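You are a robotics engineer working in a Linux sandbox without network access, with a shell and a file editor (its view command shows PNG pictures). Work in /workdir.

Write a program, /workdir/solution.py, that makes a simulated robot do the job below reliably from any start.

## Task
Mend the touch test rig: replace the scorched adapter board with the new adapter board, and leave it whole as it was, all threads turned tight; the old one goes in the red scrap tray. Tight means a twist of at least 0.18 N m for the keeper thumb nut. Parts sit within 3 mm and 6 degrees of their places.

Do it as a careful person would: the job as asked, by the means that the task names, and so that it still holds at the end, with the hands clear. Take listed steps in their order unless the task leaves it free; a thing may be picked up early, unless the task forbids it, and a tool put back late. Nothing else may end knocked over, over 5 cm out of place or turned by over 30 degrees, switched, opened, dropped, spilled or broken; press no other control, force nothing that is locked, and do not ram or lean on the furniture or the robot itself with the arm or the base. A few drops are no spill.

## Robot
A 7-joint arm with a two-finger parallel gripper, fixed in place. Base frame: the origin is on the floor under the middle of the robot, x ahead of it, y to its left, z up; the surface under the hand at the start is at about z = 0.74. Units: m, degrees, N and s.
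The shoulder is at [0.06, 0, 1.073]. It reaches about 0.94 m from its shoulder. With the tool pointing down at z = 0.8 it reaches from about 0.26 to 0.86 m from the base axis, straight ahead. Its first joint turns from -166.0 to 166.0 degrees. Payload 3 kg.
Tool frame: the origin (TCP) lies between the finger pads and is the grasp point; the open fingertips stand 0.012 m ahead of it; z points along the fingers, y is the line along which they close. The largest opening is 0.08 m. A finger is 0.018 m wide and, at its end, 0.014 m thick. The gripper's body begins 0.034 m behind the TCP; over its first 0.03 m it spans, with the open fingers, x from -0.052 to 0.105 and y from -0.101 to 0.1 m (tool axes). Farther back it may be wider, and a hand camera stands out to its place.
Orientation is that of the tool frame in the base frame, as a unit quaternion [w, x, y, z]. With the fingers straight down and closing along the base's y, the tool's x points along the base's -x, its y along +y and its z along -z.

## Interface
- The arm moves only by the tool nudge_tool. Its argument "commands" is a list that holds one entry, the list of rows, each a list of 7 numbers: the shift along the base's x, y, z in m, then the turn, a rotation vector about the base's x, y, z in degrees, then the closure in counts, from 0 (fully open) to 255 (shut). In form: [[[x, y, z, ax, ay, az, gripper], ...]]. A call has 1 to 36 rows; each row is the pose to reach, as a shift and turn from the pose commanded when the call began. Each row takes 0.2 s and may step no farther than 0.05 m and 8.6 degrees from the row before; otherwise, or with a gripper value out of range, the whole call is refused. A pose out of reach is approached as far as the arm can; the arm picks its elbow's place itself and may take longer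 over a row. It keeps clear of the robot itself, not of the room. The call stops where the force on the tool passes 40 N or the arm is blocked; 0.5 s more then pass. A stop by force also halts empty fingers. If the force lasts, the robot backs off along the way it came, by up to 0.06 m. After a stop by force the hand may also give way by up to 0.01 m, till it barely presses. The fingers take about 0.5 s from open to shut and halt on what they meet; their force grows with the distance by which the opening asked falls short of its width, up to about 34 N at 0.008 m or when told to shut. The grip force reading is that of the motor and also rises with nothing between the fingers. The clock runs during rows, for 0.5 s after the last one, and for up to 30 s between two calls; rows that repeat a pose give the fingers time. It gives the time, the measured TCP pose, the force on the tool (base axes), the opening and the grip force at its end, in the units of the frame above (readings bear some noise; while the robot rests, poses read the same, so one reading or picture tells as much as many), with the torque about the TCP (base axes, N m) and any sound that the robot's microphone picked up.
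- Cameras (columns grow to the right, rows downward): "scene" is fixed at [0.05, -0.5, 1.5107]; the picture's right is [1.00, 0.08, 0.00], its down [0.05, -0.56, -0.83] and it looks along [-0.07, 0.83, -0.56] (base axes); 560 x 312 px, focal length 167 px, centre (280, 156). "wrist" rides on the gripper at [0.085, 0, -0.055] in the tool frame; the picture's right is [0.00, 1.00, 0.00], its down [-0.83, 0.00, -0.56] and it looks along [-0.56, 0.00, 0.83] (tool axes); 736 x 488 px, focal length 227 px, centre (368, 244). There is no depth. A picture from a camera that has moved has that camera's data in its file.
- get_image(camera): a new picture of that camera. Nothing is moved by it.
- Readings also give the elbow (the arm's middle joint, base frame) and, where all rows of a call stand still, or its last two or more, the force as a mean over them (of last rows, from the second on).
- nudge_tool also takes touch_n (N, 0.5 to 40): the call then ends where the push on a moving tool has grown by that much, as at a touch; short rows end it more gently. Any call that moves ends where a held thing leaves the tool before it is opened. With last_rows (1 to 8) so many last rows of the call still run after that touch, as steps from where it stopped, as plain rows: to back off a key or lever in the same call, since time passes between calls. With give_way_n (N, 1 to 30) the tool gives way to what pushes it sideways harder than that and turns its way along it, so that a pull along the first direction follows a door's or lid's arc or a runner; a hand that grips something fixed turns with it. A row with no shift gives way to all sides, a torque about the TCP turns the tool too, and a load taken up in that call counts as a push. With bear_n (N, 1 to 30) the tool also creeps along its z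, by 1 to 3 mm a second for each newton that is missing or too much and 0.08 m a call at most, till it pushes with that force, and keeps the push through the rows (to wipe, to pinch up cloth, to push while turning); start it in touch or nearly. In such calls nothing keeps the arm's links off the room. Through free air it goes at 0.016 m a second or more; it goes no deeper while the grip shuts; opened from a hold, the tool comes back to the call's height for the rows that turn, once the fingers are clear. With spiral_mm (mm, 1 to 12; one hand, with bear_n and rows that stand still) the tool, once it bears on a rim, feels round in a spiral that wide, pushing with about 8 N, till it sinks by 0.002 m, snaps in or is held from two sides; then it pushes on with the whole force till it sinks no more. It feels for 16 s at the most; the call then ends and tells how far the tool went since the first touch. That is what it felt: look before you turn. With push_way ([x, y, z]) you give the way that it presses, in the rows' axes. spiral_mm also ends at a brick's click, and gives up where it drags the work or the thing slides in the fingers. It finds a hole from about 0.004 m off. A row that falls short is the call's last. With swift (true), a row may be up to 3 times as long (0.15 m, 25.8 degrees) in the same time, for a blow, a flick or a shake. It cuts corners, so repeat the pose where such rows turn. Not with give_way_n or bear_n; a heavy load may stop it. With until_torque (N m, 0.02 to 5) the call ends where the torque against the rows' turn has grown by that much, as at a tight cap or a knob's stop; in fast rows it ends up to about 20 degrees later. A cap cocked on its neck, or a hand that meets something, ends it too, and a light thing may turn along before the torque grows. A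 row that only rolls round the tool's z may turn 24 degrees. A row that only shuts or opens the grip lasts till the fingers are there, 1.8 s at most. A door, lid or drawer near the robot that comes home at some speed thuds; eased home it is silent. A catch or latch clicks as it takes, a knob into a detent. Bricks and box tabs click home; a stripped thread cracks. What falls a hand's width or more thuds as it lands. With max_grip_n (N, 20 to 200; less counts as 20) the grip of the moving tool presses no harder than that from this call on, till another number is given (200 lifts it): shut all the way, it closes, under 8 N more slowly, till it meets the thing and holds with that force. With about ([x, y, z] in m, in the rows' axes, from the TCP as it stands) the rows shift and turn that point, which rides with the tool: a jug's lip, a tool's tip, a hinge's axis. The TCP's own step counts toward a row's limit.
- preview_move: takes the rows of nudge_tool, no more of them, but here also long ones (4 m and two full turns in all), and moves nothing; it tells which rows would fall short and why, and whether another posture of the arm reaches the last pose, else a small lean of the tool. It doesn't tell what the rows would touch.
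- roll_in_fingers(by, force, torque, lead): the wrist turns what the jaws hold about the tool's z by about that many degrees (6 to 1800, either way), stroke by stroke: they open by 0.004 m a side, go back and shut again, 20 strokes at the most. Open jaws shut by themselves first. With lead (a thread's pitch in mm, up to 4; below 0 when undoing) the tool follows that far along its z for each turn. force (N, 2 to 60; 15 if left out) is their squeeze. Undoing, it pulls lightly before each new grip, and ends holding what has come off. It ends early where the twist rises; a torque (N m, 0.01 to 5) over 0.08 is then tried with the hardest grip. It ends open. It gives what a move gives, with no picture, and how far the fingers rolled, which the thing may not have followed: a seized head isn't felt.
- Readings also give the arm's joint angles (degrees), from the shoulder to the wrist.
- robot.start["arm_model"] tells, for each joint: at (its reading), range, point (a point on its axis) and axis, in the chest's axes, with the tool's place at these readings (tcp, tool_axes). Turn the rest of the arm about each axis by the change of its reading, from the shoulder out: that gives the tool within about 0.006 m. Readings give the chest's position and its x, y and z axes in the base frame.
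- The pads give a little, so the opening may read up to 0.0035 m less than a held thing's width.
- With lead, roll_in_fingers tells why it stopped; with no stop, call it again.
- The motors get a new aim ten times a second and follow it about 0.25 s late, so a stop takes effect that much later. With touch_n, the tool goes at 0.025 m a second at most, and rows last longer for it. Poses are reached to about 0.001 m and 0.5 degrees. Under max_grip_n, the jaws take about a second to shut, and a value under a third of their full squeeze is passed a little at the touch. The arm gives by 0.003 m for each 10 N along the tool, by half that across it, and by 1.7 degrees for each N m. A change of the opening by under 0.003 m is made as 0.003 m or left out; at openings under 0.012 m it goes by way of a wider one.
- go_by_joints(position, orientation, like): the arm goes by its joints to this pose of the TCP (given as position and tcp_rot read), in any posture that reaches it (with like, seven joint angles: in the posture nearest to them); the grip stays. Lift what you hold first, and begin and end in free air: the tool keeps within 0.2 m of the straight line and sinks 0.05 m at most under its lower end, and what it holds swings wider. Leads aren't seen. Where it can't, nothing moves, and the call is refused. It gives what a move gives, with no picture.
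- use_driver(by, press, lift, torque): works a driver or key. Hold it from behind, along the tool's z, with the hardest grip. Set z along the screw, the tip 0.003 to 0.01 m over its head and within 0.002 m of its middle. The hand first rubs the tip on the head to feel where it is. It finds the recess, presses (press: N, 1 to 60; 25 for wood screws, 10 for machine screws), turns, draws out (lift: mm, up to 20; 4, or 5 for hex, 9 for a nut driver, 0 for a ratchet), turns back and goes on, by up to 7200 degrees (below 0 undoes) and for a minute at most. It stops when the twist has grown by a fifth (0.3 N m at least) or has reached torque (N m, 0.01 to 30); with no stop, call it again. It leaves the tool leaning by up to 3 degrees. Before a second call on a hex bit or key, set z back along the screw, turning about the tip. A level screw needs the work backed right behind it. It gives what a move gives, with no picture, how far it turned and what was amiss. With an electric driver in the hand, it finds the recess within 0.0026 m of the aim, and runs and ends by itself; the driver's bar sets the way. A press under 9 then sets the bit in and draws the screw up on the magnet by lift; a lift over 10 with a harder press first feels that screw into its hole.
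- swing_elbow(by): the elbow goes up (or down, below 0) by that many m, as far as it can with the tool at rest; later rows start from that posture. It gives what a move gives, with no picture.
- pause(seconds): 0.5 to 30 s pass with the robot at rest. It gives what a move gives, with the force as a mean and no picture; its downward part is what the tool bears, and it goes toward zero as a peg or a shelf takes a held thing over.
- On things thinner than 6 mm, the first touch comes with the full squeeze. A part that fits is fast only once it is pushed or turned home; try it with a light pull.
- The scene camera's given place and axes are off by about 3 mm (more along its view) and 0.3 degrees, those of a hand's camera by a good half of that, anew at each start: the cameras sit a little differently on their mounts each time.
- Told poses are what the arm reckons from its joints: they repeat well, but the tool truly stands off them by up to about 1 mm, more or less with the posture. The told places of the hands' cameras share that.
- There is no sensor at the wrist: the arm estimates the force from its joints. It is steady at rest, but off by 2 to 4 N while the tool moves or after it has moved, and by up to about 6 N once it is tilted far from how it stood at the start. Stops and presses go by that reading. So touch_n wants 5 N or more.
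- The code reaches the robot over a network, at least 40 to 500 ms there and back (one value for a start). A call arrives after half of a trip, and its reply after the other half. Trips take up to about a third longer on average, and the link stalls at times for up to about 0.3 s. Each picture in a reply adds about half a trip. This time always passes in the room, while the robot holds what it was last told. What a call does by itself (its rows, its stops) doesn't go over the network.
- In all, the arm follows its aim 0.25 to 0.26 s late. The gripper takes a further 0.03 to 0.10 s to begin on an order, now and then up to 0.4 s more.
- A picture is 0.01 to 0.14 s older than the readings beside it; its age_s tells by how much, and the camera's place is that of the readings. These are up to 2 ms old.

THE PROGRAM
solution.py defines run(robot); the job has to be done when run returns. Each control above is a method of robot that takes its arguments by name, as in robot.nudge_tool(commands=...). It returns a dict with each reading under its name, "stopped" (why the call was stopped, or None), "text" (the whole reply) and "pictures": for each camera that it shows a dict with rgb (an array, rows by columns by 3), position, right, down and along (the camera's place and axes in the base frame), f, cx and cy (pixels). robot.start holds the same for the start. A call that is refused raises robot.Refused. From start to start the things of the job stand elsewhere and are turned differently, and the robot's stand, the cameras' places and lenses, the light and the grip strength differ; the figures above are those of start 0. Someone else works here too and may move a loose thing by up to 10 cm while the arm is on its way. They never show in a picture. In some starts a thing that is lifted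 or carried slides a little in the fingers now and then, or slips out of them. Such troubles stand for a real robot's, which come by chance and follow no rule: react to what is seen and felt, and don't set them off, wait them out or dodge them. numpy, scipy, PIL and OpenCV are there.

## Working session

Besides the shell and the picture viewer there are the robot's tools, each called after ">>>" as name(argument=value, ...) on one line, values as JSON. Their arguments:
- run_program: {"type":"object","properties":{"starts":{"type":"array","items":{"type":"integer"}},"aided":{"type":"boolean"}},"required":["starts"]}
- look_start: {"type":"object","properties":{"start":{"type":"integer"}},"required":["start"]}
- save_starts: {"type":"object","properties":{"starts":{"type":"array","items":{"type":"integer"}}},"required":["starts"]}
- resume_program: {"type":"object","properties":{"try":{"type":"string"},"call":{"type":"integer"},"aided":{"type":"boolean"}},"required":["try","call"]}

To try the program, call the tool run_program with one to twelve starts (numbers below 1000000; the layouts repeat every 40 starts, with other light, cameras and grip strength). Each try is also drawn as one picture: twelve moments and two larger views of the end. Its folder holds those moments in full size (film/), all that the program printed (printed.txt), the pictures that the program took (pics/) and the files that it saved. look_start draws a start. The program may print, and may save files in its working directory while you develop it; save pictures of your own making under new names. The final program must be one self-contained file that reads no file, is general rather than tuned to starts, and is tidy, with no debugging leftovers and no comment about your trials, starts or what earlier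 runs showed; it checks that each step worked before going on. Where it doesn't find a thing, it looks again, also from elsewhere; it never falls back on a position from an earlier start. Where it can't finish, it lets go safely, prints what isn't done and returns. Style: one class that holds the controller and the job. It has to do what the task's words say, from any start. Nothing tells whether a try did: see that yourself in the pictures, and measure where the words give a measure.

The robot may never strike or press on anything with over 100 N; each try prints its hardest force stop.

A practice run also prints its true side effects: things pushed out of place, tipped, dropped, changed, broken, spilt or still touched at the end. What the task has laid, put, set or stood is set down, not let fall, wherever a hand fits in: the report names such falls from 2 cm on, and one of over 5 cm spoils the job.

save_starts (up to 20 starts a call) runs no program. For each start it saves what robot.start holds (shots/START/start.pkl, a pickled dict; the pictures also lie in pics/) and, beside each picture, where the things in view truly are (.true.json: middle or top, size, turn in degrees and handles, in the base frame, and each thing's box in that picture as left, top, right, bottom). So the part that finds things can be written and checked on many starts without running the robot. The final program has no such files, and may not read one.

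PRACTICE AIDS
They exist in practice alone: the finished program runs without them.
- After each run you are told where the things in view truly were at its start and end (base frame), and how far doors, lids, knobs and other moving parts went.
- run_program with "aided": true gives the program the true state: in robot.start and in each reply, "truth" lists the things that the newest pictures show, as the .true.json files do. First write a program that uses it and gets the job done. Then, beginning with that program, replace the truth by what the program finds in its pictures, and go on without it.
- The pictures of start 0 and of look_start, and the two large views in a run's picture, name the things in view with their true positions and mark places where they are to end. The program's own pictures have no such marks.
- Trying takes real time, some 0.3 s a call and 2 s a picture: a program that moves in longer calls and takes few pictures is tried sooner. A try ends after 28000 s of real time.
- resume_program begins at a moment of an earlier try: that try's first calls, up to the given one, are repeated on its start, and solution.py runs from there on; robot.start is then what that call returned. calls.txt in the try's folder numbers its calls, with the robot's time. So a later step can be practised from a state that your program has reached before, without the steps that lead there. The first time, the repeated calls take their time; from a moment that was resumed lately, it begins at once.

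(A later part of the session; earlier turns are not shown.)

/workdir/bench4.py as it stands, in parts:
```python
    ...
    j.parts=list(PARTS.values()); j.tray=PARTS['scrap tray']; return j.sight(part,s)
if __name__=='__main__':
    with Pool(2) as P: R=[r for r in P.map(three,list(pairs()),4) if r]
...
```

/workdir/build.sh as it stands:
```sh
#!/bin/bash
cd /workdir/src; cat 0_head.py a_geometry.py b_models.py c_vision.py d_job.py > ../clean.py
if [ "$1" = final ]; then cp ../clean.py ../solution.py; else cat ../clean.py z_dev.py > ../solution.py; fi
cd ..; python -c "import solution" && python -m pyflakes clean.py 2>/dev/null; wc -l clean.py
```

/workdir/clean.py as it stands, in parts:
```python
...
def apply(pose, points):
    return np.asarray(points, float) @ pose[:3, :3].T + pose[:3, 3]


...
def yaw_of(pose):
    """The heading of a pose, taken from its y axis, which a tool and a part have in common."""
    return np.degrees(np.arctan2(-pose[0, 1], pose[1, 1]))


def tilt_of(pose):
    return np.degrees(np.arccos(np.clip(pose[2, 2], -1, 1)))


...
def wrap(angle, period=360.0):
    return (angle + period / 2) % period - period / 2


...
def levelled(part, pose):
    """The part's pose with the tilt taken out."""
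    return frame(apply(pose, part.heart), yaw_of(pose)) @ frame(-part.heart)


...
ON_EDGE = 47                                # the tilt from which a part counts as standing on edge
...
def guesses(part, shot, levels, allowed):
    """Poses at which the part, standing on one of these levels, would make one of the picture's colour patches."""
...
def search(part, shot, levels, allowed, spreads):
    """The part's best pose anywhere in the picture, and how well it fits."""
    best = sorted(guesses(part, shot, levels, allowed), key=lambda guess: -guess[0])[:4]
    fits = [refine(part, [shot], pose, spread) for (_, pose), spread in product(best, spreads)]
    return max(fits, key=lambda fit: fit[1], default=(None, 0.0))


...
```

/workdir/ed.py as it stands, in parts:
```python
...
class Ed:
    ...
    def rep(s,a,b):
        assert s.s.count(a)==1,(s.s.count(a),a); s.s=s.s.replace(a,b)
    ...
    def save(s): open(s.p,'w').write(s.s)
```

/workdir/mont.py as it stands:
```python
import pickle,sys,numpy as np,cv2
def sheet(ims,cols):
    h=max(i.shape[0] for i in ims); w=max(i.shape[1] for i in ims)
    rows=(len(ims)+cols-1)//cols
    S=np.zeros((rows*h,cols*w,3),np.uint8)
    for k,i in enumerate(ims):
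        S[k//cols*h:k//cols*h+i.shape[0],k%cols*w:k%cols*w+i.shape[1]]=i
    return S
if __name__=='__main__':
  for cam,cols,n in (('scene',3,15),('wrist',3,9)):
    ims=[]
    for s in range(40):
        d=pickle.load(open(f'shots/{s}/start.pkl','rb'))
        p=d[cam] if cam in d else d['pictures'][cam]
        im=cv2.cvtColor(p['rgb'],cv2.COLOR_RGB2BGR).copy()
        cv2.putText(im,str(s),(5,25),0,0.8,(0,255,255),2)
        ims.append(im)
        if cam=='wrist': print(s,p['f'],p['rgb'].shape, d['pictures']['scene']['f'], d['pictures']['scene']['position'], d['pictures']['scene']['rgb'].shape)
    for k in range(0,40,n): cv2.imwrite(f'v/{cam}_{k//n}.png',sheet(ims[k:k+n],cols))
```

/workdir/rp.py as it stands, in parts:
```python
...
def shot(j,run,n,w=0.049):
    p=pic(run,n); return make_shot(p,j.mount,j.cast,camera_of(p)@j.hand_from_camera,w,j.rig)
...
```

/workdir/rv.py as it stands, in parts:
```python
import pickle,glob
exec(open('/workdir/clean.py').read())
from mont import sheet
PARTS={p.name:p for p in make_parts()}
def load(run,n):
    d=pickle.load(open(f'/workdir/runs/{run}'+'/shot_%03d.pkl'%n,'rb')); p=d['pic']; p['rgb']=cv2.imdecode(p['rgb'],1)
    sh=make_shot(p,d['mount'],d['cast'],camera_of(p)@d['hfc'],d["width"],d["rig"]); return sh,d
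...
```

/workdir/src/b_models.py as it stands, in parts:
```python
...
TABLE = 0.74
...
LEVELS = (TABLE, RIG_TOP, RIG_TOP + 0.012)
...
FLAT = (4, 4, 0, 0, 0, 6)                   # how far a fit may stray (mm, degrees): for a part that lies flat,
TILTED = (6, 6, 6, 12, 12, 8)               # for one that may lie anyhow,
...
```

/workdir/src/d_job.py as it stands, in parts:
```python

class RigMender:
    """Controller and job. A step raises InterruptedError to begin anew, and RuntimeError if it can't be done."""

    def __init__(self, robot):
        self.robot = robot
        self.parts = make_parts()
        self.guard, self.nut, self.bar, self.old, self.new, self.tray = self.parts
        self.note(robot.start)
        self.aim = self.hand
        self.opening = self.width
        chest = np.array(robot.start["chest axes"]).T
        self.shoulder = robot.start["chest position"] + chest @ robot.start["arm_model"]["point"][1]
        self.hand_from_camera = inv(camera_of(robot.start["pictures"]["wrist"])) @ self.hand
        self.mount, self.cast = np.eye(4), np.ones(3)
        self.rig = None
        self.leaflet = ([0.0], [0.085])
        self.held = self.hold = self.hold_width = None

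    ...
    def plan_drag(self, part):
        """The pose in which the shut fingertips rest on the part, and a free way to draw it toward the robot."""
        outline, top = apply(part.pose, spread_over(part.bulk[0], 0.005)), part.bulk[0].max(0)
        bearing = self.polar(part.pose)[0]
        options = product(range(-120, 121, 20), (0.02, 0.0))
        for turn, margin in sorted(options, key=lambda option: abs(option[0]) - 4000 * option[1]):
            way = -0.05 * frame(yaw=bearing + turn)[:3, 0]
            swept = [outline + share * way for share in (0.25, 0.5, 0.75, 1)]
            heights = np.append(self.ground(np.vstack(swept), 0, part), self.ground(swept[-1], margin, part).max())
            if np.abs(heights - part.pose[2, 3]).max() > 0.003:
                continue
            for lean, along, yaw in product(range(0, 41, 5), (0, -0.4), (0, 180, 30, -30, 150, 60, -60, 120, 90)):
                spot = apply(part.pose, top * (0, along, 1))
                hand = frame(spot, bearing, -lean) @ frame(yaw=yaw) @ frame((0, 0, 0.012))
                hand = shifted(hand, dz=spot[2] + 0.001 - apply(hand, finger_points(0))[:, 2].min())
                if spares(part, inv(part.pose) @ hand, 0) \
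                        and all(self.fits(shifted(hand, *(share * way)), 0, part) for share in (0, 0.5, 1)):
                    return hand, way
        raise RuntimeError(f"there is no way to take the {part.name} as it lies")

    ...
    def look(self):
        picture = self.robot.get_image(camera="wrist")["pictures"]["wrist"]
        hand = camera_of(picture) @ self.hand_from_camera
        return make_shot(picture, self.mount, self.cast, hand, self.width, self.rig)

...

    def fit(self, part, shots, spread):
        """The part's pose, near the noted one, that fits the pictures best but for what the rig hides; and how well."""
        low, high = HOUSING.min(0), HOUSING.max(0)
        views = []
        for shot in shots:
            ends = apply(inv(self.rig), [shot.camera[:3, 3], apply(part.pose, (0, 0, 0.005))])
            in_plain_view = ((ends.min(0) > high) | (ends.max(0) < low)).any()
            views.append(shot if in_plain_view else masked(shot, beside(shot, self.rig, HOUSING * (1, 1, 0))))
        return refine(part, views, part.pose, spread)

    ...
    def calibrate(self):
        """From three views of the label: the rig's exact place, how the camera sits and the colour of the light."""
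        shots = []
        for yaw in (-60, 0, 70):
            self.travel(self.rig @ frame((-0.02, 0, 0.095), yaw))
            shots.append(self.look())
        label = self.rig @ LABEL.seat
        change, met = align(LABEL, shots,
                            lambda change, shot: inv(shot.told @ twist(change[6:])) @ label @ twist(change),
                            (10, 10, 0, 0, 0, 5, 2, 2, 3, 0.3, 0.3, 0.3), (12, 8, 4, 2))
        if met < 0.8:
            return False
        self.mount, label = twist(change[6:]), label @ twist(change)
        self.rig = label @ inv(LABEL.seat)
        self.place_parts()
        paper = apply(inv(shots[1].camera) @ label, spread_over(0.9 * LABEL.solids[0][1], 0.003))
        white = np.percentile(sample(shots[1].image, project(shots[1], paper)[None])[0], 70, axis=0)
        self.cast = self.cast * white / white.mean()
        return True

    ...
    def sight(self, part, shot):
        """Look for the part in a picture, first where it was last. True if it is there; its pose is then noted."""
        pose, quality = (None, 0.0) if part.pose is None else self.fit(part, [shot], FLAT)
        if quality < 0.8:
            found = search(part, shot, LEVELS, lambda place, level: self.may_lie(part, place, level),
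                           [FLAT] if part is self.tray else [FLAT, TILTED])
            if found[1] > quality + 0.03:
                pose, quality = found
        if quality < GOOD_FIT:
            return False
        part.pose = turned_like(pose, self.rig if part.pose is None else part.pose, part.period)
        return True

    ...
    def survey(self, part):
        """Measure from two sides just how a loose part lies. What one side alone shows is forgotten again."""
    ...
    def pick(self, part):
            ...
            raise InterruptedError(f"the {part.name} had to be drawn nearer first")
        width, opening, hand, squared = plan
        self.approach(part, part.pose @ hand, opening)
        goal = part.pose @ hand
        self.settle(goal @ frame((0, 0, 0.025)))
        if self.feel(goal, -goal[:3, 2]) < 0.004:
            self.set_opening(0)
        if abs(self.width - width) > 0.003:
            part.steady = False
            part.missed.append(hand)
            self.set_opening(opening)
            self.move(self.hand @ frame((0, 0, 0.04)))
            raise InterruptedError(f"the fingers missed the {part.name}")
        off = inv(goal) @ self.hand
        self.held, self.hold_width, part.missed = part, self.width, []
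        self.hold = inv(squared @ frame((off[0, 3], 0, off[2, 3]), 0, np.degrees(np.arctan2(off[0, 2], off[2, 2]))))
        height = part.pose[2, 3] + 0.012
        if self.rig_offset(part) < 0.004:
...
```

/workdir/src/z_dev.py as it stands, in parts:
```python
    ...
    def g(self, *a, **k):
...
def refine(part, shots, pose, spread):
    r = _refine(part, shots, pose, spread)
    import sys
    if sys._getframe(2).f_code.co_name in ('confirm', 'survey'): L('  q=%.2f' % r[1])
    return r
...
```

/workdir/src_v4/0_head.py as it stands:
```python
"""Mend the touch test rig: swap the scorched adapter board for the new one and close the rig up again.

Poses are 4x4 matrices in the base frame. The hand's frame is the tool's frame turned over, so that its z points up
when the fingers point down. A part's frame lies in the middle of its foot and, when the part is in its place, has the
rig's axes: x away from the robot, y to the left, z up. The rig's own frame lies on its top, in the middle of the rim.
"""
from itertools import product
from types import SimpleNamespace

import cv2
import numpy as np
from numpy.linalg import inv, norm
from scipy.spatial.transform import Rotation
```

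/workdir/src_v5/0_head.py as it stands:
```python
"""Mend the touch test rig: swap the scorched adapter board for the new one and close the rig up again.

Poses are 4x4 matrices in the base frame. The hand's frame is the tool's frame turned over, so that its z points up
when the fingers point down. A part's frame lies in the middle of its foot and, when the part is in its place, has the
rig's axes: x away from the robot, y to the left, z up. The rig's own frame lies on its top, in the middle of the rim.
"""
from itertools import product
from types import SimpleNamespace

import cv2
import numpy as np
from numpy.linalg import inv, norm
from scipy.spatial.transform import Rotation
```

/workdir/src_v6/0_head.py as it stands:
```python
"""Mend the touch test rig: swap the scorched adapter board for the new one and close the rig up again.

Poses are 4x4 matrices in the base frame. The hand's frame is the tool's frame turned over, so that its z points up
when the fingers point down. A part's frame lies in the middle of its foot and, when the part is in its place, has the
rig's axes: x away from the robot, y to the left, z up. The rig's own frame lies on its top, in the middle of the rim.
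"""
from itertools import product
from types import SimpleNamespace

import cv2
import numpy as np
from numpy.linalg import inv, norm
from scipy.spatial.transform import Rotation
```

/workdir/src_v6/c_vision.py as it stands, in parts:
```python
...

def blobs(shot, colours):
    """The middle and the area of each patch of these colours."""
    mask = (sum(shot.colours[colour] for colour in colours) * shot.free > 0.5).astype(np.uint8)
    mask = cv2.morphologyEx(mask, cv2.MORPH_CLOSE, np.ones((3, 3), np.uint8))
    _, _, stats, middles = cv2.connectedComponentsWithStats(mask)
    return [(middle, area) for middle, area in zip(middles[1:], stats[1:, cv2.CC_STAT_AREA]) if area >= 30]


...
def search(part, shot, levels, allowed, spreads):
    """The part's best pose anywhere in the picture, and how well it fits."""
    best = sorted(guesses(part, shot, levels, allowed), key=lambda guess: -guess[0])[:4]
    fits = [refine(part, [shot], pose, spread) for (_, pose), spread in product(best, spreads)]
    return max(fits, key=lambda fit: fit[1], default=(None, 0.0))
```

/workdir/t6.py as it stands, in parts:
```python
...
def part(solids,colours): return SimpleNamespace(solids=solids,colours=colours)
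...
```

View /workdir/v/a45.png

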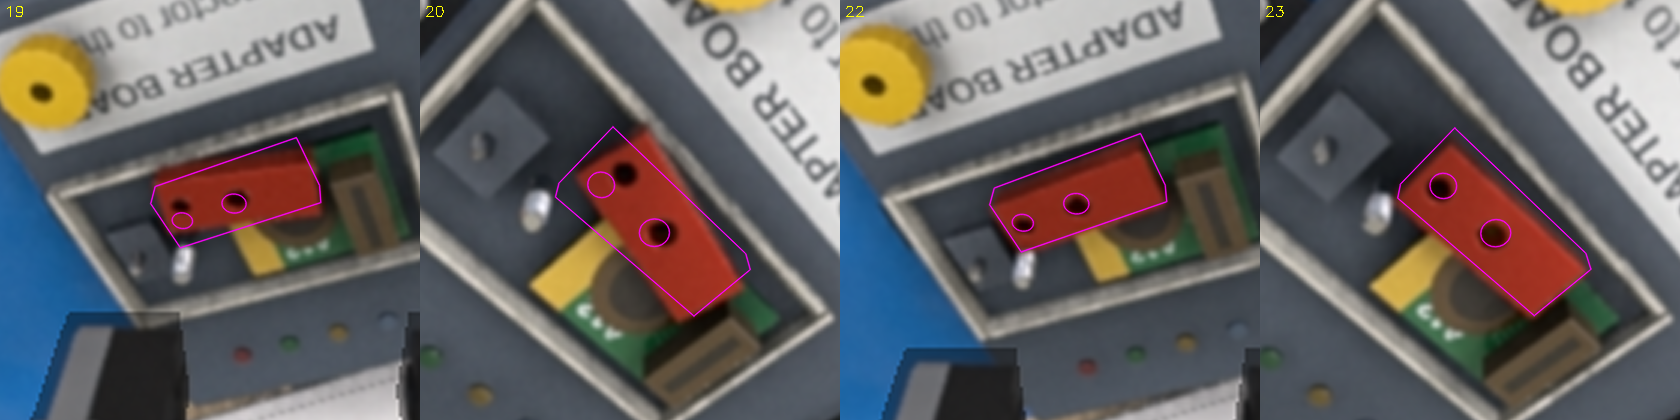

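```bash
cd /workdir && grep -l "survey keeper bar None.* t\(8\|9\|1[01]\)[0-9]\.[0-9])" runs/0{27,28,29,30,31}_*/log.txt; cat > t36.py <<'E'
exec(open('/workdir/rv.py').read())
import re,sys
bar=PARTS['keeper bar']
cases=[]
for f in sorted(glob.glob('/workdir/runs/0[23]*_*/log.txt')):
    run=f.split('/')[-2]
    if int(run[:3])<26: continue
    last=None
    for l in open(f):
        m=re.search(r'\[pic (\d+)\]',l)
        if m: last=int(m.group(1))
        if 'survey keeper bar' in l: cases.append((run,last,l.strip()[23:]))
print(len(cases))
out=[]
for run,n,txt in cases:
    try: (s1,d),(s2,d2)=load(run,n-1),load(run,n)
    except Exception as e: continue
    tr=[x for x in d2['truth'] or [] if x['name']=='keeper bar']
    if not tr: continue
    out.append((run,n,txt,tr[0],d2['rig']))
    c=apply(inv(d2['rig']),tr[0]['centre'])*1000
    print(run,n,txt,'| true',np.round(c),round(wrap(tr[0]['yaw']+90-yaw_of(d2['rig']))),tr[0]['tilt'],tr[0]['foot_top_z'])
pickle.dump(out,open('bars.pkl','wb'))
E
python t36.py
```

```text
runs/027_start141/log.txt
runs/028_start141/log.txt
runs/029_start55/log.txt
runs/031_start45/log.txt
103
027_start101 17 (0.1 -23.5 5.5 y-0.3 t0.0) | true [  0. -23.  10.] 0 0 [0.782, 0.791]
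027_start101 34 (-71.6 30.3 -0.2 y0.3 t0.0) | true [-72.  30.   4.] 0 0 [0.776, 0.785]
027_start141 17 (0.8 -23.0 5.7 y-1.2 t0.0) | true [  1. -23.  10.] -1 0 [0.782, 0.791]
027_start141 40 (-11.9 -4.2 15.9 y177.0 t89.4) | true [-7. -5. 16.] -2 90 [0.782, 0.802]
027_start62 17 (2.5 -23.4 6.8 y-0.3 t18.6) | true [  0. -24.  10.] 0 0 [0.782, 0.791]
028_start141 2 (-11.7 -4.2 15.9 y-2.7 t89.9) | true [-7. -5. 16.] -2 90 [0.782, 0.802]
028_start141 7 (-29.2 -104.7 -35.8 y-92.4 t0.0) | true [ -29. -104.  -32.] -93 0 [0.74, 0.749]
029_start41 14 (-18.1 -7.2 6.5 y2.3 t0.0) | true [-18.  -8.  10.] 2 0 [0.782, 0.791]
029_start41 17 (-18.0 -7.1 6.4 y3.8 t0.0) | true [-17.  -7.  10.] 4 0 [0.782, 0.791]
029_start43 14 (-71.7 9.4 -0.1 y6.4 t0.0) | true [-71.  11.   4.] 6 180 [0.776, 0.785]
029_start43 17 (-71.8 8.9 0.1 y-1.4 t0.0) | true [-72.  10.   4.] -1 180 [0.776, 0.785]
029_start44 14 (-0.6 -23.1 6.0 y2.6 t0.0) | true [ -1. -24.  10.] 3 0 [0.782, 0.791]
029_start44 17 (-21.5 -10.5 6.2 y-13.0 t0.0) | true [-22. -11.  10.] -13 0 [0.782, 0.791]
029_start44 20 (-19.9 -12.4 5.4 y-1.3 t0.0) | true [-20. -13.  10.] -1 0 [0.782, 0.791]
029_start44 23 (-20.4 -12.7 6.3 y-1.6 t0.0) | true [-20. -13.  10.] -1 0 [0.782, 0.791]
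029_start44 40 (-74.6 81.9 0.7 y-2.1 t0.0) | true [-75.  82.   4.] -2 0 [0.776, 0.785]
029_start47 25 (-13.8 -9.6 5.3 y-5.5 t12.3) | true [-15. -10.  10.] -5 0 [0.782, 0.791]
029_start47 28 (-15.6 -9.5 5.5 y-5.6 t0.0) | true [-15. -10.  10.] -5 0 [0.782, 0.791]
029_start47 31 (-15.6 -9.7 5.9 y-5.7 t0.0) | true [-15. -10.  10.] -5 0 [0.782, 0.791]
029_start47 34 (-15.6 -9.6 6.1 y-5.7 t0.0) | true [-15. -10.  10.] -5 0 [0.782, 0.791]
029_start47 37 (-15.5 -9.6 5.7 y-5.7 t0.0) | true [-15. -10.  10.] -5 0 [0.782, 0.791]
029_start47 40 (-15.7 -9.4 5.9 y-5.8 t0.0) | true [-15. -10.  10.] -5 0 [0.782, 0.791]
029_start47 43 (-15.6 -9.6 5.8 y-5.7 t0.0) | true [-15. -10.  10.] -5 0 [0.782, 0.791]
029_start47 46 (-15.6 -9.5 5.8 y-5.5 t0.0) | true [-15. -10.  10.] -5 0 [0.782, 0.791]
029_start47 49 (-15.5 -9.7 5.8 y-5.6 t0.0) | true [-15. -10.  10.] -5 0 [0.782, 0.791]
029_start50 14 (-19.1 -6.4 5.6 y-3.8 t0.0) | true [-19.  -6.  10.] -2 5 [0.779, 0.793]
029_start50 17 (-17.0 -8.0 5.6 y-8.2 t0.0) | true [-17.  -8.  10.] -8 0 [0.782, 0.791]
029_start50 20 (-17.0 -7.8 5.7 y-8.3 t0.0) | true [-17.  -8.  10.] -8 0 [0.782, 0.791]
029_start50 23 (-17.1 -7.9 6.1 y-8.2 t0.0) | true [-17.  -8.  10.] -8 0 [0.782, 0.791]
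029_start50 26 (-17.2 -7.8 5.8 y-8.2 t0.0) | true [-17.  -8.  10.] -8 0 [0.782, 0.791]
029_start50 29 (-17.1 -7.8 5.8 y-8.1 t0.0) | true [-17.  -8.  10.] -8 0 [0.782, 0.791]
029_start50 32 (-17.1 -7.8 6.1 y-8.1 t0.0) | true [-17.  -8.  10.] -8 0 [0.782, 0.791]
029_start50 35 (-17.2 -7.9 5.9 y-8.0 t0.0) | true [-17.  -8.  10.] -8 0 [0.782, 0.791]
029_start50 38 (-17.3 -7.9 6.1 y-8.1 t0.0) | true [-17.  -8.  10.] -8 0 [0.782, 0.791]
029_start53 14 (-27.7 -4.8 5.7 y10.5 t0.0) | true [-28.  -5.  10.] 11 1 [0.782, 0.791]
029_start53 17 (-61.1 3.1 -0.4 y-11.9 t0.0) | true [-61.   3.   4.] -12 0 [0.776, 0.785]
029_start53 20 (-61.0 3.0 -0.1 y-12.0 t0.0) | true [-61.   3.   4.] -12 0 [0.776, 0.785]
029_start55 14 (-43.7 -2.2 3.4 y-1.9 t20.3) | true [-46.  -2.   7.] -2 162 [0.776, 0.791]
029_start55 17 (-61.7 2.7 9.4 y-16.8 t89.6) | true [-58.   1.  10.] -16 90 [0.776, 0.796]
029_start55 30 (-165.1 44.5 -26.4 y-16.5 t89.7) | true [-160.   43.  -26.] -17 90 [0.74, 0.76]
029_start55 35 (-188.4 45.1 -37.2 y-17.4 t0.0) | true [-189.   45.  -32.] -17 0 [0.74, 0.749]
029_start58 14 (-31.4 -0.3 6.1 y1.2 t0.0) | true [-31.  -0.  10.] 1 10 [0.78, 0.793]
029_start58 17 (-47.9 1.9 -0.2 y7.4 t0.0) | true [-48.   2.   4.] 7 180 [0.776, 0.785]
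030_start42 37 (-10.6 -8.7 5.3 y-6.2 t16.3) | true [-13.  -9.  10.] -6 0 [0.782, 0.791]
030_start45 17 (-16.9 -6.8 5.9 y-0.7 t0.0) | true [-17.  -7.  10.] -1 0 [0.782, 0.791]
030_start45 20 (-14.1 -7.4 5.4 y0.3 t12.9) | true [-16.  -8.  10.] 1 0 [0.782, 0.791]
030_start47 17 (-20.7 -7.7 6.2 y-2.7 t0.0) | true [-20.  -8.  10.] -2 0 [0.782, 0.791]
030_start47 20 (-54.8 -16.5 -0.3 y26.8 t0.0) | true [-55. -17.   4.] 27 180 [0.776, 0.785]
030_start47 23 (-54.8 -16.6 0.0 y26.9 t0.0) | true [-55. -17.   4.] 27 180 [0.776, 0.785]
030_start48 14 (-17.7 -8.6 5.8 y3.1 t0.0) | true [-18. -10.  10.] 3 0 [0.782, 0.791]
030_start48 17 (-19.9 -9.6 5.7 y0.2 t0.0) | true [-19. -12.  10.] 0 0 [0.782, 0.791]
030_start49 17 (-22.8 -14.2 6.3 y33.8 t0.0) | true [-22. -15.  10.] 34 180 [0.782, 0.791]
030_start49 20 (-22.7 -14.7 5.9 y33.9 t0.0) | true [-22. -15.  10.] 34 180 [0.782, 0.791]
030_start50 37 (-19.1 -9.8 5.4 y2.4 t0.0) | true [-19. -10.  10.] 3 0 [0.782, 0.791]
030_start50 40 (-19.4 -7.8 5.3 y11.5 t14.3) | true [-20.  -9.  10.] 11 12 [0.776, 0.796]
030_start51 20 (-18.3 -10.3 5.8 y3.5 t0.0) | true [-18. -10.  10.] 4 0 [0.782, 0.791]
030_start51 23 (-21.2 -11.2 5.5 y2.0 t12.9) | true [-21. -12.  10.] 2 21 [0.776, 0.796]
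030_start51 37 (-18.5 -4.7 5.6 y12.2 t0.0) | true [-18.  -5.  10.] 12 1 [0.781, 0.791]
030_start54 20 (-16.1 -8.5 4.4 y2.2 t0.0) | true [-16. -10.  10.] 6 11 [0.777, 0.795]
030_start57 14 (-17.8 -13.4 5.8 y1.2 t0.0) | true [-17. -13.  10.] 1 0 [0.782, 0.791]
030_start57 17 (-16.8 -11.6 5.5 y-2.4 t0.0) | true [-16. -11.  10.] -2 0 [0.782, 0.791]
030_start59 14 (-50.6 -5.5 -0.1 y-16.3 t0.0) | true [-51.  -5.   4.] -16 180 [0.776, 0.785]
030_start59 17 (-61.9 35.8 0.1 y-16.2 t0.0) | true [-62.  36.   4.] -16 180 [0.776, 0.785]
030_start59 20 (-63.3 35.4 0.2 y-17.6 t0.0) | true [-63.  35.   4.] -17 180 [0.776, 0.785]
030_start59 46 (-150.0 40.8 -36.2 y-16.4 t0.0) | true [-150.   41.  -32.] -16 180 [0.74, 0.749]
030_start60 31 (-12.6 -12.4 5.4 y-11.0 t13.7) | true [-14. -12.  10.] -11 0 [0.782, 0.791]
030_start63 26 (-19.5 -6.9 5.4 y2.9 t12.9) | true [-20.  -8.  10.] 3 12 [0.776, 0.796]
030_start63 29 (-22.2 -11.8 5.9 y14.1 t0.0) | true [-22. -12.  10.] 14 0 [0.782, 0.791]
031_start42 14 (-13.7 -6.1 6.5 y-13.7 t0.0) | true [-14.  -6.  10.] -13 0 [0.782, 0.791]
031_start42 17 (-10.6 -8.3 6.1 y-15.5 t0.0) | true [-11.  -8.  10.] -15 0 [0.782, 0.791]
031_start42 20 (-11.5 -7.8 6.4 y-18.4 t0.0) | true [-11.  -8.  10.] -18 0 [0.782, 0.791]
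031_start45 17 (-19.8 -7.9 5.9 y0.1 t0.0) | true [-20.  -9.  10.] 0 0 [0.782, 0.791]
031_start45 20 (-18.2 2.5 6.2 y-11.1 t0.0) | true [-18.   2.  10.] -11 0 [0.782, 0.791]
031_start45 23 (-17.7 1.6 9.1 y3.3 t118.0) | true [-16.  -0.  10.] 3 0 [0.782, 0.791]
031_start60 14 (-17.2 -7.3 5.5 y0.6 t0.0) | true [-16.  -7.  10.] 1 0 [0.782, 0.791]
031_start60 17 (-22.9 -6.9 6.1 y-7.0 t0.0) | true [-22.  -7.  10.] -7 1 [0.782, 0.791]
031_start60 20 (-24.9 1.7 5.5 y36.9 t0.0) | true [-24.   2.  10.] 37 0 [0.782, 0.791]
031_start65 14 (0.5 -23.5 6.0 y-0.3 t0.0) | true [  0. -24.  10.] 0 0 [0.782, 0.791]
031_start65 17 (-17.0 -3.4 6.2 y-2.8 t0.0) | true [-17.  -4.  10.] -3 0 [0.782, 0.791]
031_start65 20 (-14.6 -3.2 6.0 y-1.1 t0.0) | true [-14.  -4.  10.] -1 0 [0.782, 0.791]
031_start65 23 (-20.6 -4.5 6.2 y5.9 t13.7) | true [-21.  -6.  10.] 6 14 [0.776, 0.796]
031_start66 14 (-21.5 -8.2 5.6 y-8.0 t0.0) | true [-22.  -8.  10.] -8 1 [0.782, 0.791]
031_start66 17 (-18.6 -7.0 5.8 y4.0 t17.0) | true [-19.  -8.  10.] 3 12 [0.776, 0.796]
031_start66 20 (-42.4 6.7 5.3 y90.7 t0.0) | true [-42.   7.   9.] 88 11 [0.776, 0.794]
031_start66 23 (-41.4 6.0 5.1 y87.6 t14.5) | true [-42.   7.   9.] 88 11 [0.776, 0.794]
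031_start67 14 (-44.0 1.0 3.3 y-5.2 t19.8) | true [-47.   1.   7.] -5 19 [0.776, 0.791]
031_start67 17 (-49.8 2.9 -0.0 y-0.9 t0.0) | true [-51.   2.   4.] -1 0 [0.776, 0.785]
031_start67 20 (-69.8 47.4 -0.2 y-0.8 t0.0) | true [-71.  48.   4.] 0 0 [0.776, 0.785]
031_start67 34 (-17.0 -9.3 5.8 y-10.3 t0.0) | true [-18. -10.  10.] -10 0 [0.782, 0.791]
031_start69 17 (-11.5 -5.3 5.9 y-27.0 t0.0) | true [-11.  -6.  10.] -27 0 [0.782, 0.791]
031_start69 20 (-11.1 -0.7 6.3 y-29.9 t0.0) | true [-10.  -1.  10.] -30 0 [0.782, 0.791]
031_start69 23 (-18.5 -3.4 5.9 y-18.7 t0.0) | true [-19.  -3.  10.] -19 0 [0.782, 0.791]
031_start70 25 (-12.3 -13.0 6.0 y-10.5 t12.0) | true [-13. -13.  10.] -11 0 [0.782, 0.791]
031_start70 28 (-13.4 -12.4 5.6 y-16.0 t0.0) | true [-13. -13.  10.] -16 0 [0.782, 0.791]
031_start70 31 (-18.2 -11.8 6.3 y-21.7 t0.0) | true [-18. -13.  10.] -22 0 [0.782, 0.791]
031_start73 14 (-3.4 0.5 5.7 y-28.7 t0.0) | true [-4.  2. 10.] -29 0 [0.782, 0.791]
031_start73 31 (-21.3 -10.1 5.6 y-5.2 t0.0) | true [-21.  -9.  10.] -5 1 [0.782, 0.791]
031_start73 37 (-10.7 -7.0 5.2 y-5.7 t13.1) | true [-13.  -6.  10.] -6 0 [0.782, 0.791]
031_start76 14 (-49.6 8.6 -0.2 y-2.1 t0.0) | true [-50.   9.   4.] -2 0 [0.776, 0.785]
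031_start76 17 (-76.1 49.8 -0.5 y-2.4 t0.0) | true [-76.  50.   4.] -2 0 [0.776, 0.785]
031_start76 34 (-18.9 -10.8 5.1 y2.3 t0.0) | true [-19. -11.  10.] 2 0 [0.782, 0.791]
031_start76 37 (-16.2 -10.4 6.3 y-6.5 t0.0) | true [-16. -10.  10.] -6 0 [0.782, 0.791]
031_start76 42 (-76.0 30.6 -0.5 y-4.4 t0.0) | true [-76.  31.   4.] -4 0 [0.776, 0.785]
```

```bash
cd /workdir && cat > t37.py <<'E'
exec(open('/workdir/rv.py').read())
bar=PARTS['keeper bar']
for run,n in (('027_start141',40),('028_start141',2),('029_start55',17),('029_start55',30),('031_start45',20),('031_start45',23),('029_start55',14),('031_start67',14),('030_start51',23)):
    for k in (n-1,n):
        s,d=load(run,k)
        tr=[x for x in d['truth'] if x['name']=='keeper bar'][0]
        ok=lambda place,level: norm(place[:2]-tr['centre'][:2])<0.03 and (level>TABLE)==(tr['centre'][2]>0.77)
        best=sorted(guesses(bar,s,LEVELS,ok),key=lambda g:-g[0])[:4]
        fits=[refine(bar,[s],pose,sp) for (_,pose),sp in product(best,[FLAT,TILTED])]
        print(run,k,'true',tr['tilt'],' '.join('%.0f:%.2f'%(tilt_of(p),q) for p,q in fits))
E
python t37.py
```

```text
027_start141 39 true 90 90:0.87 89:0.91 90:0.77 89:0.92 90:0.77 91:0.77 90:0.65 91:0.76
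027_start141 40 true 90 90:0.77 84:0.89 90:0.71 96:0.85 90:0.76 84:0.90 90:0.72 96:0.85
028_start141 1 true 90 90:0.76 90:0.82 90:0.76 90:0.80 90:0.60 90:0.65 90:0.63 92:0.67
028_start141 2 true 90 90:0.67 89:0.67 90:0.76 90:0.79 90:0.66 91:0.65 90:0.75 89:0.82
029_start55 16 true 90 90:0.93 90:0.93 90:0.76 89:0.92 90:0.69 90:0.69 90:0.93 90:0.93
029_start55 17 true 90 90:0.82 80:0.83 90:0.73 92:0.70 90:0.61 81:0.77 90:0.53 99:0.75
029_start55 29 true 90 90:0.95 90:0.96 90:0.76 90:0.78 90:0.95 90:0.96 90:0.95 90:0.96
029_start55 30 true 90 90:0.90 90:0.91 90:0.75 90:0.79 90:0.90 90:0.92 90:0.90 90:0.91
031_start45 19 true 0 90:0.82 99:0.87 90:0.59 105:0.88 90:0.83 100:0.86 90:0.64 105:0.86
031_start45 20 true 0 0:0.81 5:0.87 0:0.71 3:0.89 0:0.64 7:0.74 0:0.72 12:0.75
031_start45 22 true 0 90:0.59 107:0.88 0:0.89 3:0.88 90:0.56 113:0.92 0:0.80 2:0.86
031_start45 23 true 0 0:0.75 13:0.90 0:0.69 14:0.91 0:0.61 15:0.79 0:0.70 16:0.78
029_start55 13 true 162 90:0.67 99:0.78 0:0.75 17:0.89 90:0.61 107:0.79 0:0.67 19:0.77
029_start55 14 true 162 0:0.73 12:0.90 0:0.66 13:0.76 0:0.60 17:0.87 0:0.55 14:0.76
031_start67 13 true 19 90:0.62 104:0.87 90:0.62 104:0.87 90:0.79 98:0.84 90:0.80 99:0.85
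031_start67 14 true 19 0:0.80 20:0.89 0:0.74 8:0.76 0:0.80 20:0.90 0:0.61 19:0.89
030_start51 22 true 21 0:0.85 9:0.91 0:0.73 14:0.81 0:0.62 10:0.92 0:0.58 15:0.81
030_start51 23 true 21 0:0.76 13:0.91 0:0.69 13:0.91 0:0.68 14:0.79 0:0.48 12:0.80
```

```bash
cd /workdir && cp -r src src_v7 && cp clean.py clean_old.py && cat ed.py && grep -n "self.fit(" src/d_job.py
```

```text
import re
class Ed:
    def __init__(s,p): s.p='/workdir/src/'+p; s.s=open(s.p).read()
    def rep(s,a,b):
        assert s.s.count(a)==1,(s.s.count(a),a); s.s=s.s.replace(a,b)
    def method(s,name,new):
        i=s.s.index('    def %s('%name); m=re.search(r'\n\n(    def |    # ---|\ndef )',s.s[i:]); j=i+m.start()
        s.s=s.s[:i]+new.strip('\n')+s.s[j:] if new.strip() else s.s[:i]+s.s[j+2:]
    def func(s,name,new):
        i=s.s.index('\ndef %s('%name)+1; m=re.search(r'\n\n\n',s.s[i:]); j=i+m.start() if m else len(s.s)-1
        s.s=s.s[:i]+new.strip('\n')+s.s[j:]
    def save(s): open(s.p,'w').write(s.s)
334:        pose, quality = (None, 0.0) if part.pose is None else self.fit(part, [shot], FLAT)
383:                pose, quality = self.fit(part, shots, TILTED)
386:                    pose, quality = self.fit(part, shots, (3, 3, 3, 0, 0, 6))
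395:        pose, quality = self.fit(part, [self.look()], FLAT)
```

```bash
cd /workdir && cat > e1.py <<'E'
from ed import Ed
e=Ed('d_job.py')
e.rep('''    def fit(self, part, shots, spread):
        """The part's pose, near the noted one, that fits the pictures best but for what the rig hides; and how well."""''',
'''    def fit(self, part, pose, shots, spread):
        """The part's pose, near this one, that fits the pictures best but for what the rig hides; and how well."""''')
e.rep("[shot.camera[:3, 3], apply(part.pose, (0, 0, 0.005))]","[shot.camera[:3, 3], apply(pose, (0, 0, 0.005))]")
e.rep("return refine(part, views, part.pose, spread)","return refine(part, views, pose, spread)")
e.rep('''self.fit(part, [shot], FLAT)
        if quality < 0.8:''','''self.fit(part, part.pose, [shot], FLAT)
        if quality < 0.8 or tilt_of(pose) > ON_EDGE:''')
e.rep('''            shots = []
            for yaw in yaws:
                bearing''','''            shots, sightings = [], []
            for yaw in yaws:
                bearing''')
e.rep('''                    break
            else:
                pose, quality = self.fit(part, shots, TILTED)
                if tilt_of(pose) < part.tilt_noise:
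                    part.pose = levelled(part, pose)
                    pose, quality = self.fit(part, shots, (3, 3, 3, 0, 0, 6))
''','''                    break
                sightings.append(part.pose)
            else:
                pose, quality = max((self.fit(part, pose, shots, TILTED) for pose in sightings), key=lambda fit: fit[1])
                if tilt_of(pose) < part.tilt_noise:
                    pose, quality = self.fit(part, levelled(part, pose), shots, (3, 3, 3, 0, 0, 6))
''')
e.rep("self.fit(part, [self.look()], FLAT)","self.fit(part, part.pose, [self.look()], FLAT)")
e.rep('''        raise RuntimeError(f"there is no way to take the {part.name} as it lies")''',
'''        part.steady = False
        raise InterruptedError(f"there is no way to take the {part.name} as it seems to lie")''')
e.save()
E
python e1.py && ./build.sh && cat > t38.py <<'E'
import sys,re,pickle,glob
from multiprocessing import Pool
exec(open('/workdir/rv.py').read())
def mod(path):
    g={}; exec(open(path).read(),g); return g
OLD,NEW=mod('/workdir/clean_old.py'),mod('/workdir/clean.py')
cases=[]
for f in sorted(glob.glob('/workdir/runs/0[23]*_*/log.txt')):
    run=f.split('/')[-2]
    if int(run[:3])<26: continue
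    last=None
    for l in open(f):
        m=re.search(r'\[pic (\d+)\]',l)
        if m: last=int(m.group(1))
        m=re.search(r'survey (.*) None',l)
        if m and (m.group(1)=='keeper bar' or hash((run,last))%3==0): cases.append((run,last,m.group(1)))
def one(c):
    run,n,name=c
    (s1,d),(s2,d2)=load(run,n-1),load(run,n)
    tr=[x for x in d2['truth'] or [] if x['name'].split()[0 if 'board' in name else -1]==name.split()[0 if 'board' in name else -1]]
    res=[]
    for g in (OLD,NEW):
        j=object.__new__(g['RigMender']); j.parts=g['make_parts'](); j.guard,j.nut,j.bar,j.old,j.new,j.tray=j.parts; j.rig=d['rig']; j.held=None; j.shoulder=np.array([0.06,0,1.073])
        for p in j.parts: p.pose=d['poses'][p.name]; p.steady=p.pose is not None
        p=[p for p in j.parts if p.name==name][0]; it=iter([s1,s2]); j.look=lambda: next(it); j.travel=lambda x:None; j.within_reach=lambda x:x
        try: j.survey(p); R=inv(j.rig)@p.pose; res.append((*np.round(apply(R,p.heart)*1000,1),round(yaw_of(R),1),round(tilt_of(R),1)))
        except Exception as e: res.append(None)
    t=tr and (np.round(apply(inv(d['rig']),tr[0]['centre'])*1000),round(wrap(tr[0]['yaw']+90-yaw_of(d['rig']))),tr[0]['tilt'])
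    return c,res,t
if __name__=='__main__':
    with Pool(8) as P: out=P.map(one,cases)
    print(len(out))
    for c,(a,b),t in out:
        if a is None or b is None or np.abs(np.subtract(a,b)).max()>1.5: print(c,np.array(a),np.array(b),t)
E
OMP_NUM_THREADS=1 timeout 550 python t38.py
```

```text
1180 clean.py
135
('030_start60', 31, 'keeper bar') [-13.6 -12.2   9.8 -11.   13.7] [-14.4 -12.   10.  -11.1   0. ] (array([-14., -12.,  10.]), -11, 0)
('031_start66', 14, 'keeper bar') [-21.5  -8.2  10.2  -8.    0. ] [-21.3  -7.4   9.9  -8.4 128.2] (array([-22.,  -8.,  10.]), -8, 1)
('031_start70', 25, 'keeper bar') [-13.3 -12.9  10.5 -10.5  12. ] [-13.8 -12.7  10.6 -10.4   0. ] (array([-13., -13.,  10.]), -11, 0)
('031_start70', 28, 'keeper bar') [-13.4 -12.4  10.2 -16.    0. ] [-13.4 -12.7   9.6 -16.2 133.4] (array([-13., -13.,  10.]), -16, 0)
```

```bash
cd /workdir && cat > e2.py <<'E'
from ed import Ed
e=Ed('c_vision.py')
e.rep('''def blobs(''','''def merit(fit):
    """How much a pose and its quality are to be believed. A flat part with a side in shadow can pass for tilted."""
    pose, quality = fit
    return 0.0 if pose is None else quality - 0.001 * tilt_of(pose)


def blobs(''')
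e.rep("return max(fits, key=lambda fit: fit[1], default=(None, 0.0))","return max(fits, key=merit, default=(None, 0.0))")
e.save()
e=Ed('d_job.py')
e.rep("if found[1] > quality + 0.03:","if merit(found) > merit((pose, quality)) + 0.03:")
e.rep("for pose in sightings), key=lambda fit: fit[1])","for pose in sightings), key=merit)")
e.save()
E
python e2.py && ./build.sh && sed -i 's/hash((run,last))%3==0/last%2==0/' t38.py && OMP_NUM_THREADS=1 timeout 570 python t38.py
```

```text
1186 clean.py
136
('030_start60', 31, 'keeper bar') [-13.6 -12.2   9.8 -11.   13.7] [-14.4 -12.   10.  -11.1   0. ] (array([-14., -12.,  10.]), -11, 0)
('031_start45', 23, 'keeper bar') [-13.7   1.8   7.    3.3 118. ] [-15.8   1.   10.8   3.2   0. ] (array([-16.,  -0.,  10.]), 3, 0)
('031_start70', 25, 'keeper bar') [-13.3 -12.9  10.5 -10.5  12. ] [-13.8 -12.7  10.6 -10.4   0. ] (array([-13., -13.,  10.]), -11, 0)
```

```bash
cd /workdir && ./build.sh final && awk 'length>120{print FILENAME": "FNR}' solution.py; grep -n "open(\|pickle\|truth\|start [0-9]\|print(" solution.py; python - <<'E'
import ast,re
s=open('/workdir/solution.py').read(); t=ast.parse(s)
names=[n.name for n in ast.walk(t) if isinstance(n,ast.FunctionDef)]+[x.id for n in t.body if isinstance(n,ast.Assign) for y in n.targets for x in ast.walk(y) if isinstance(x,ast.Name)]
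print([n for n in names if len(re.findall(r'\b'+n+r'\b',s))<2])
E
cmp clean.py solution.py && echo same
```

```text
1186 clean.py
1148:                print(f"Trying again: {trouble}.")
1179:            print("The rig is mended.")
1181:            print(f"Giving up: {trouble}. Not done: {'; '.join(step[0] for step in steps)}.")
['run', '__init__']
same
```

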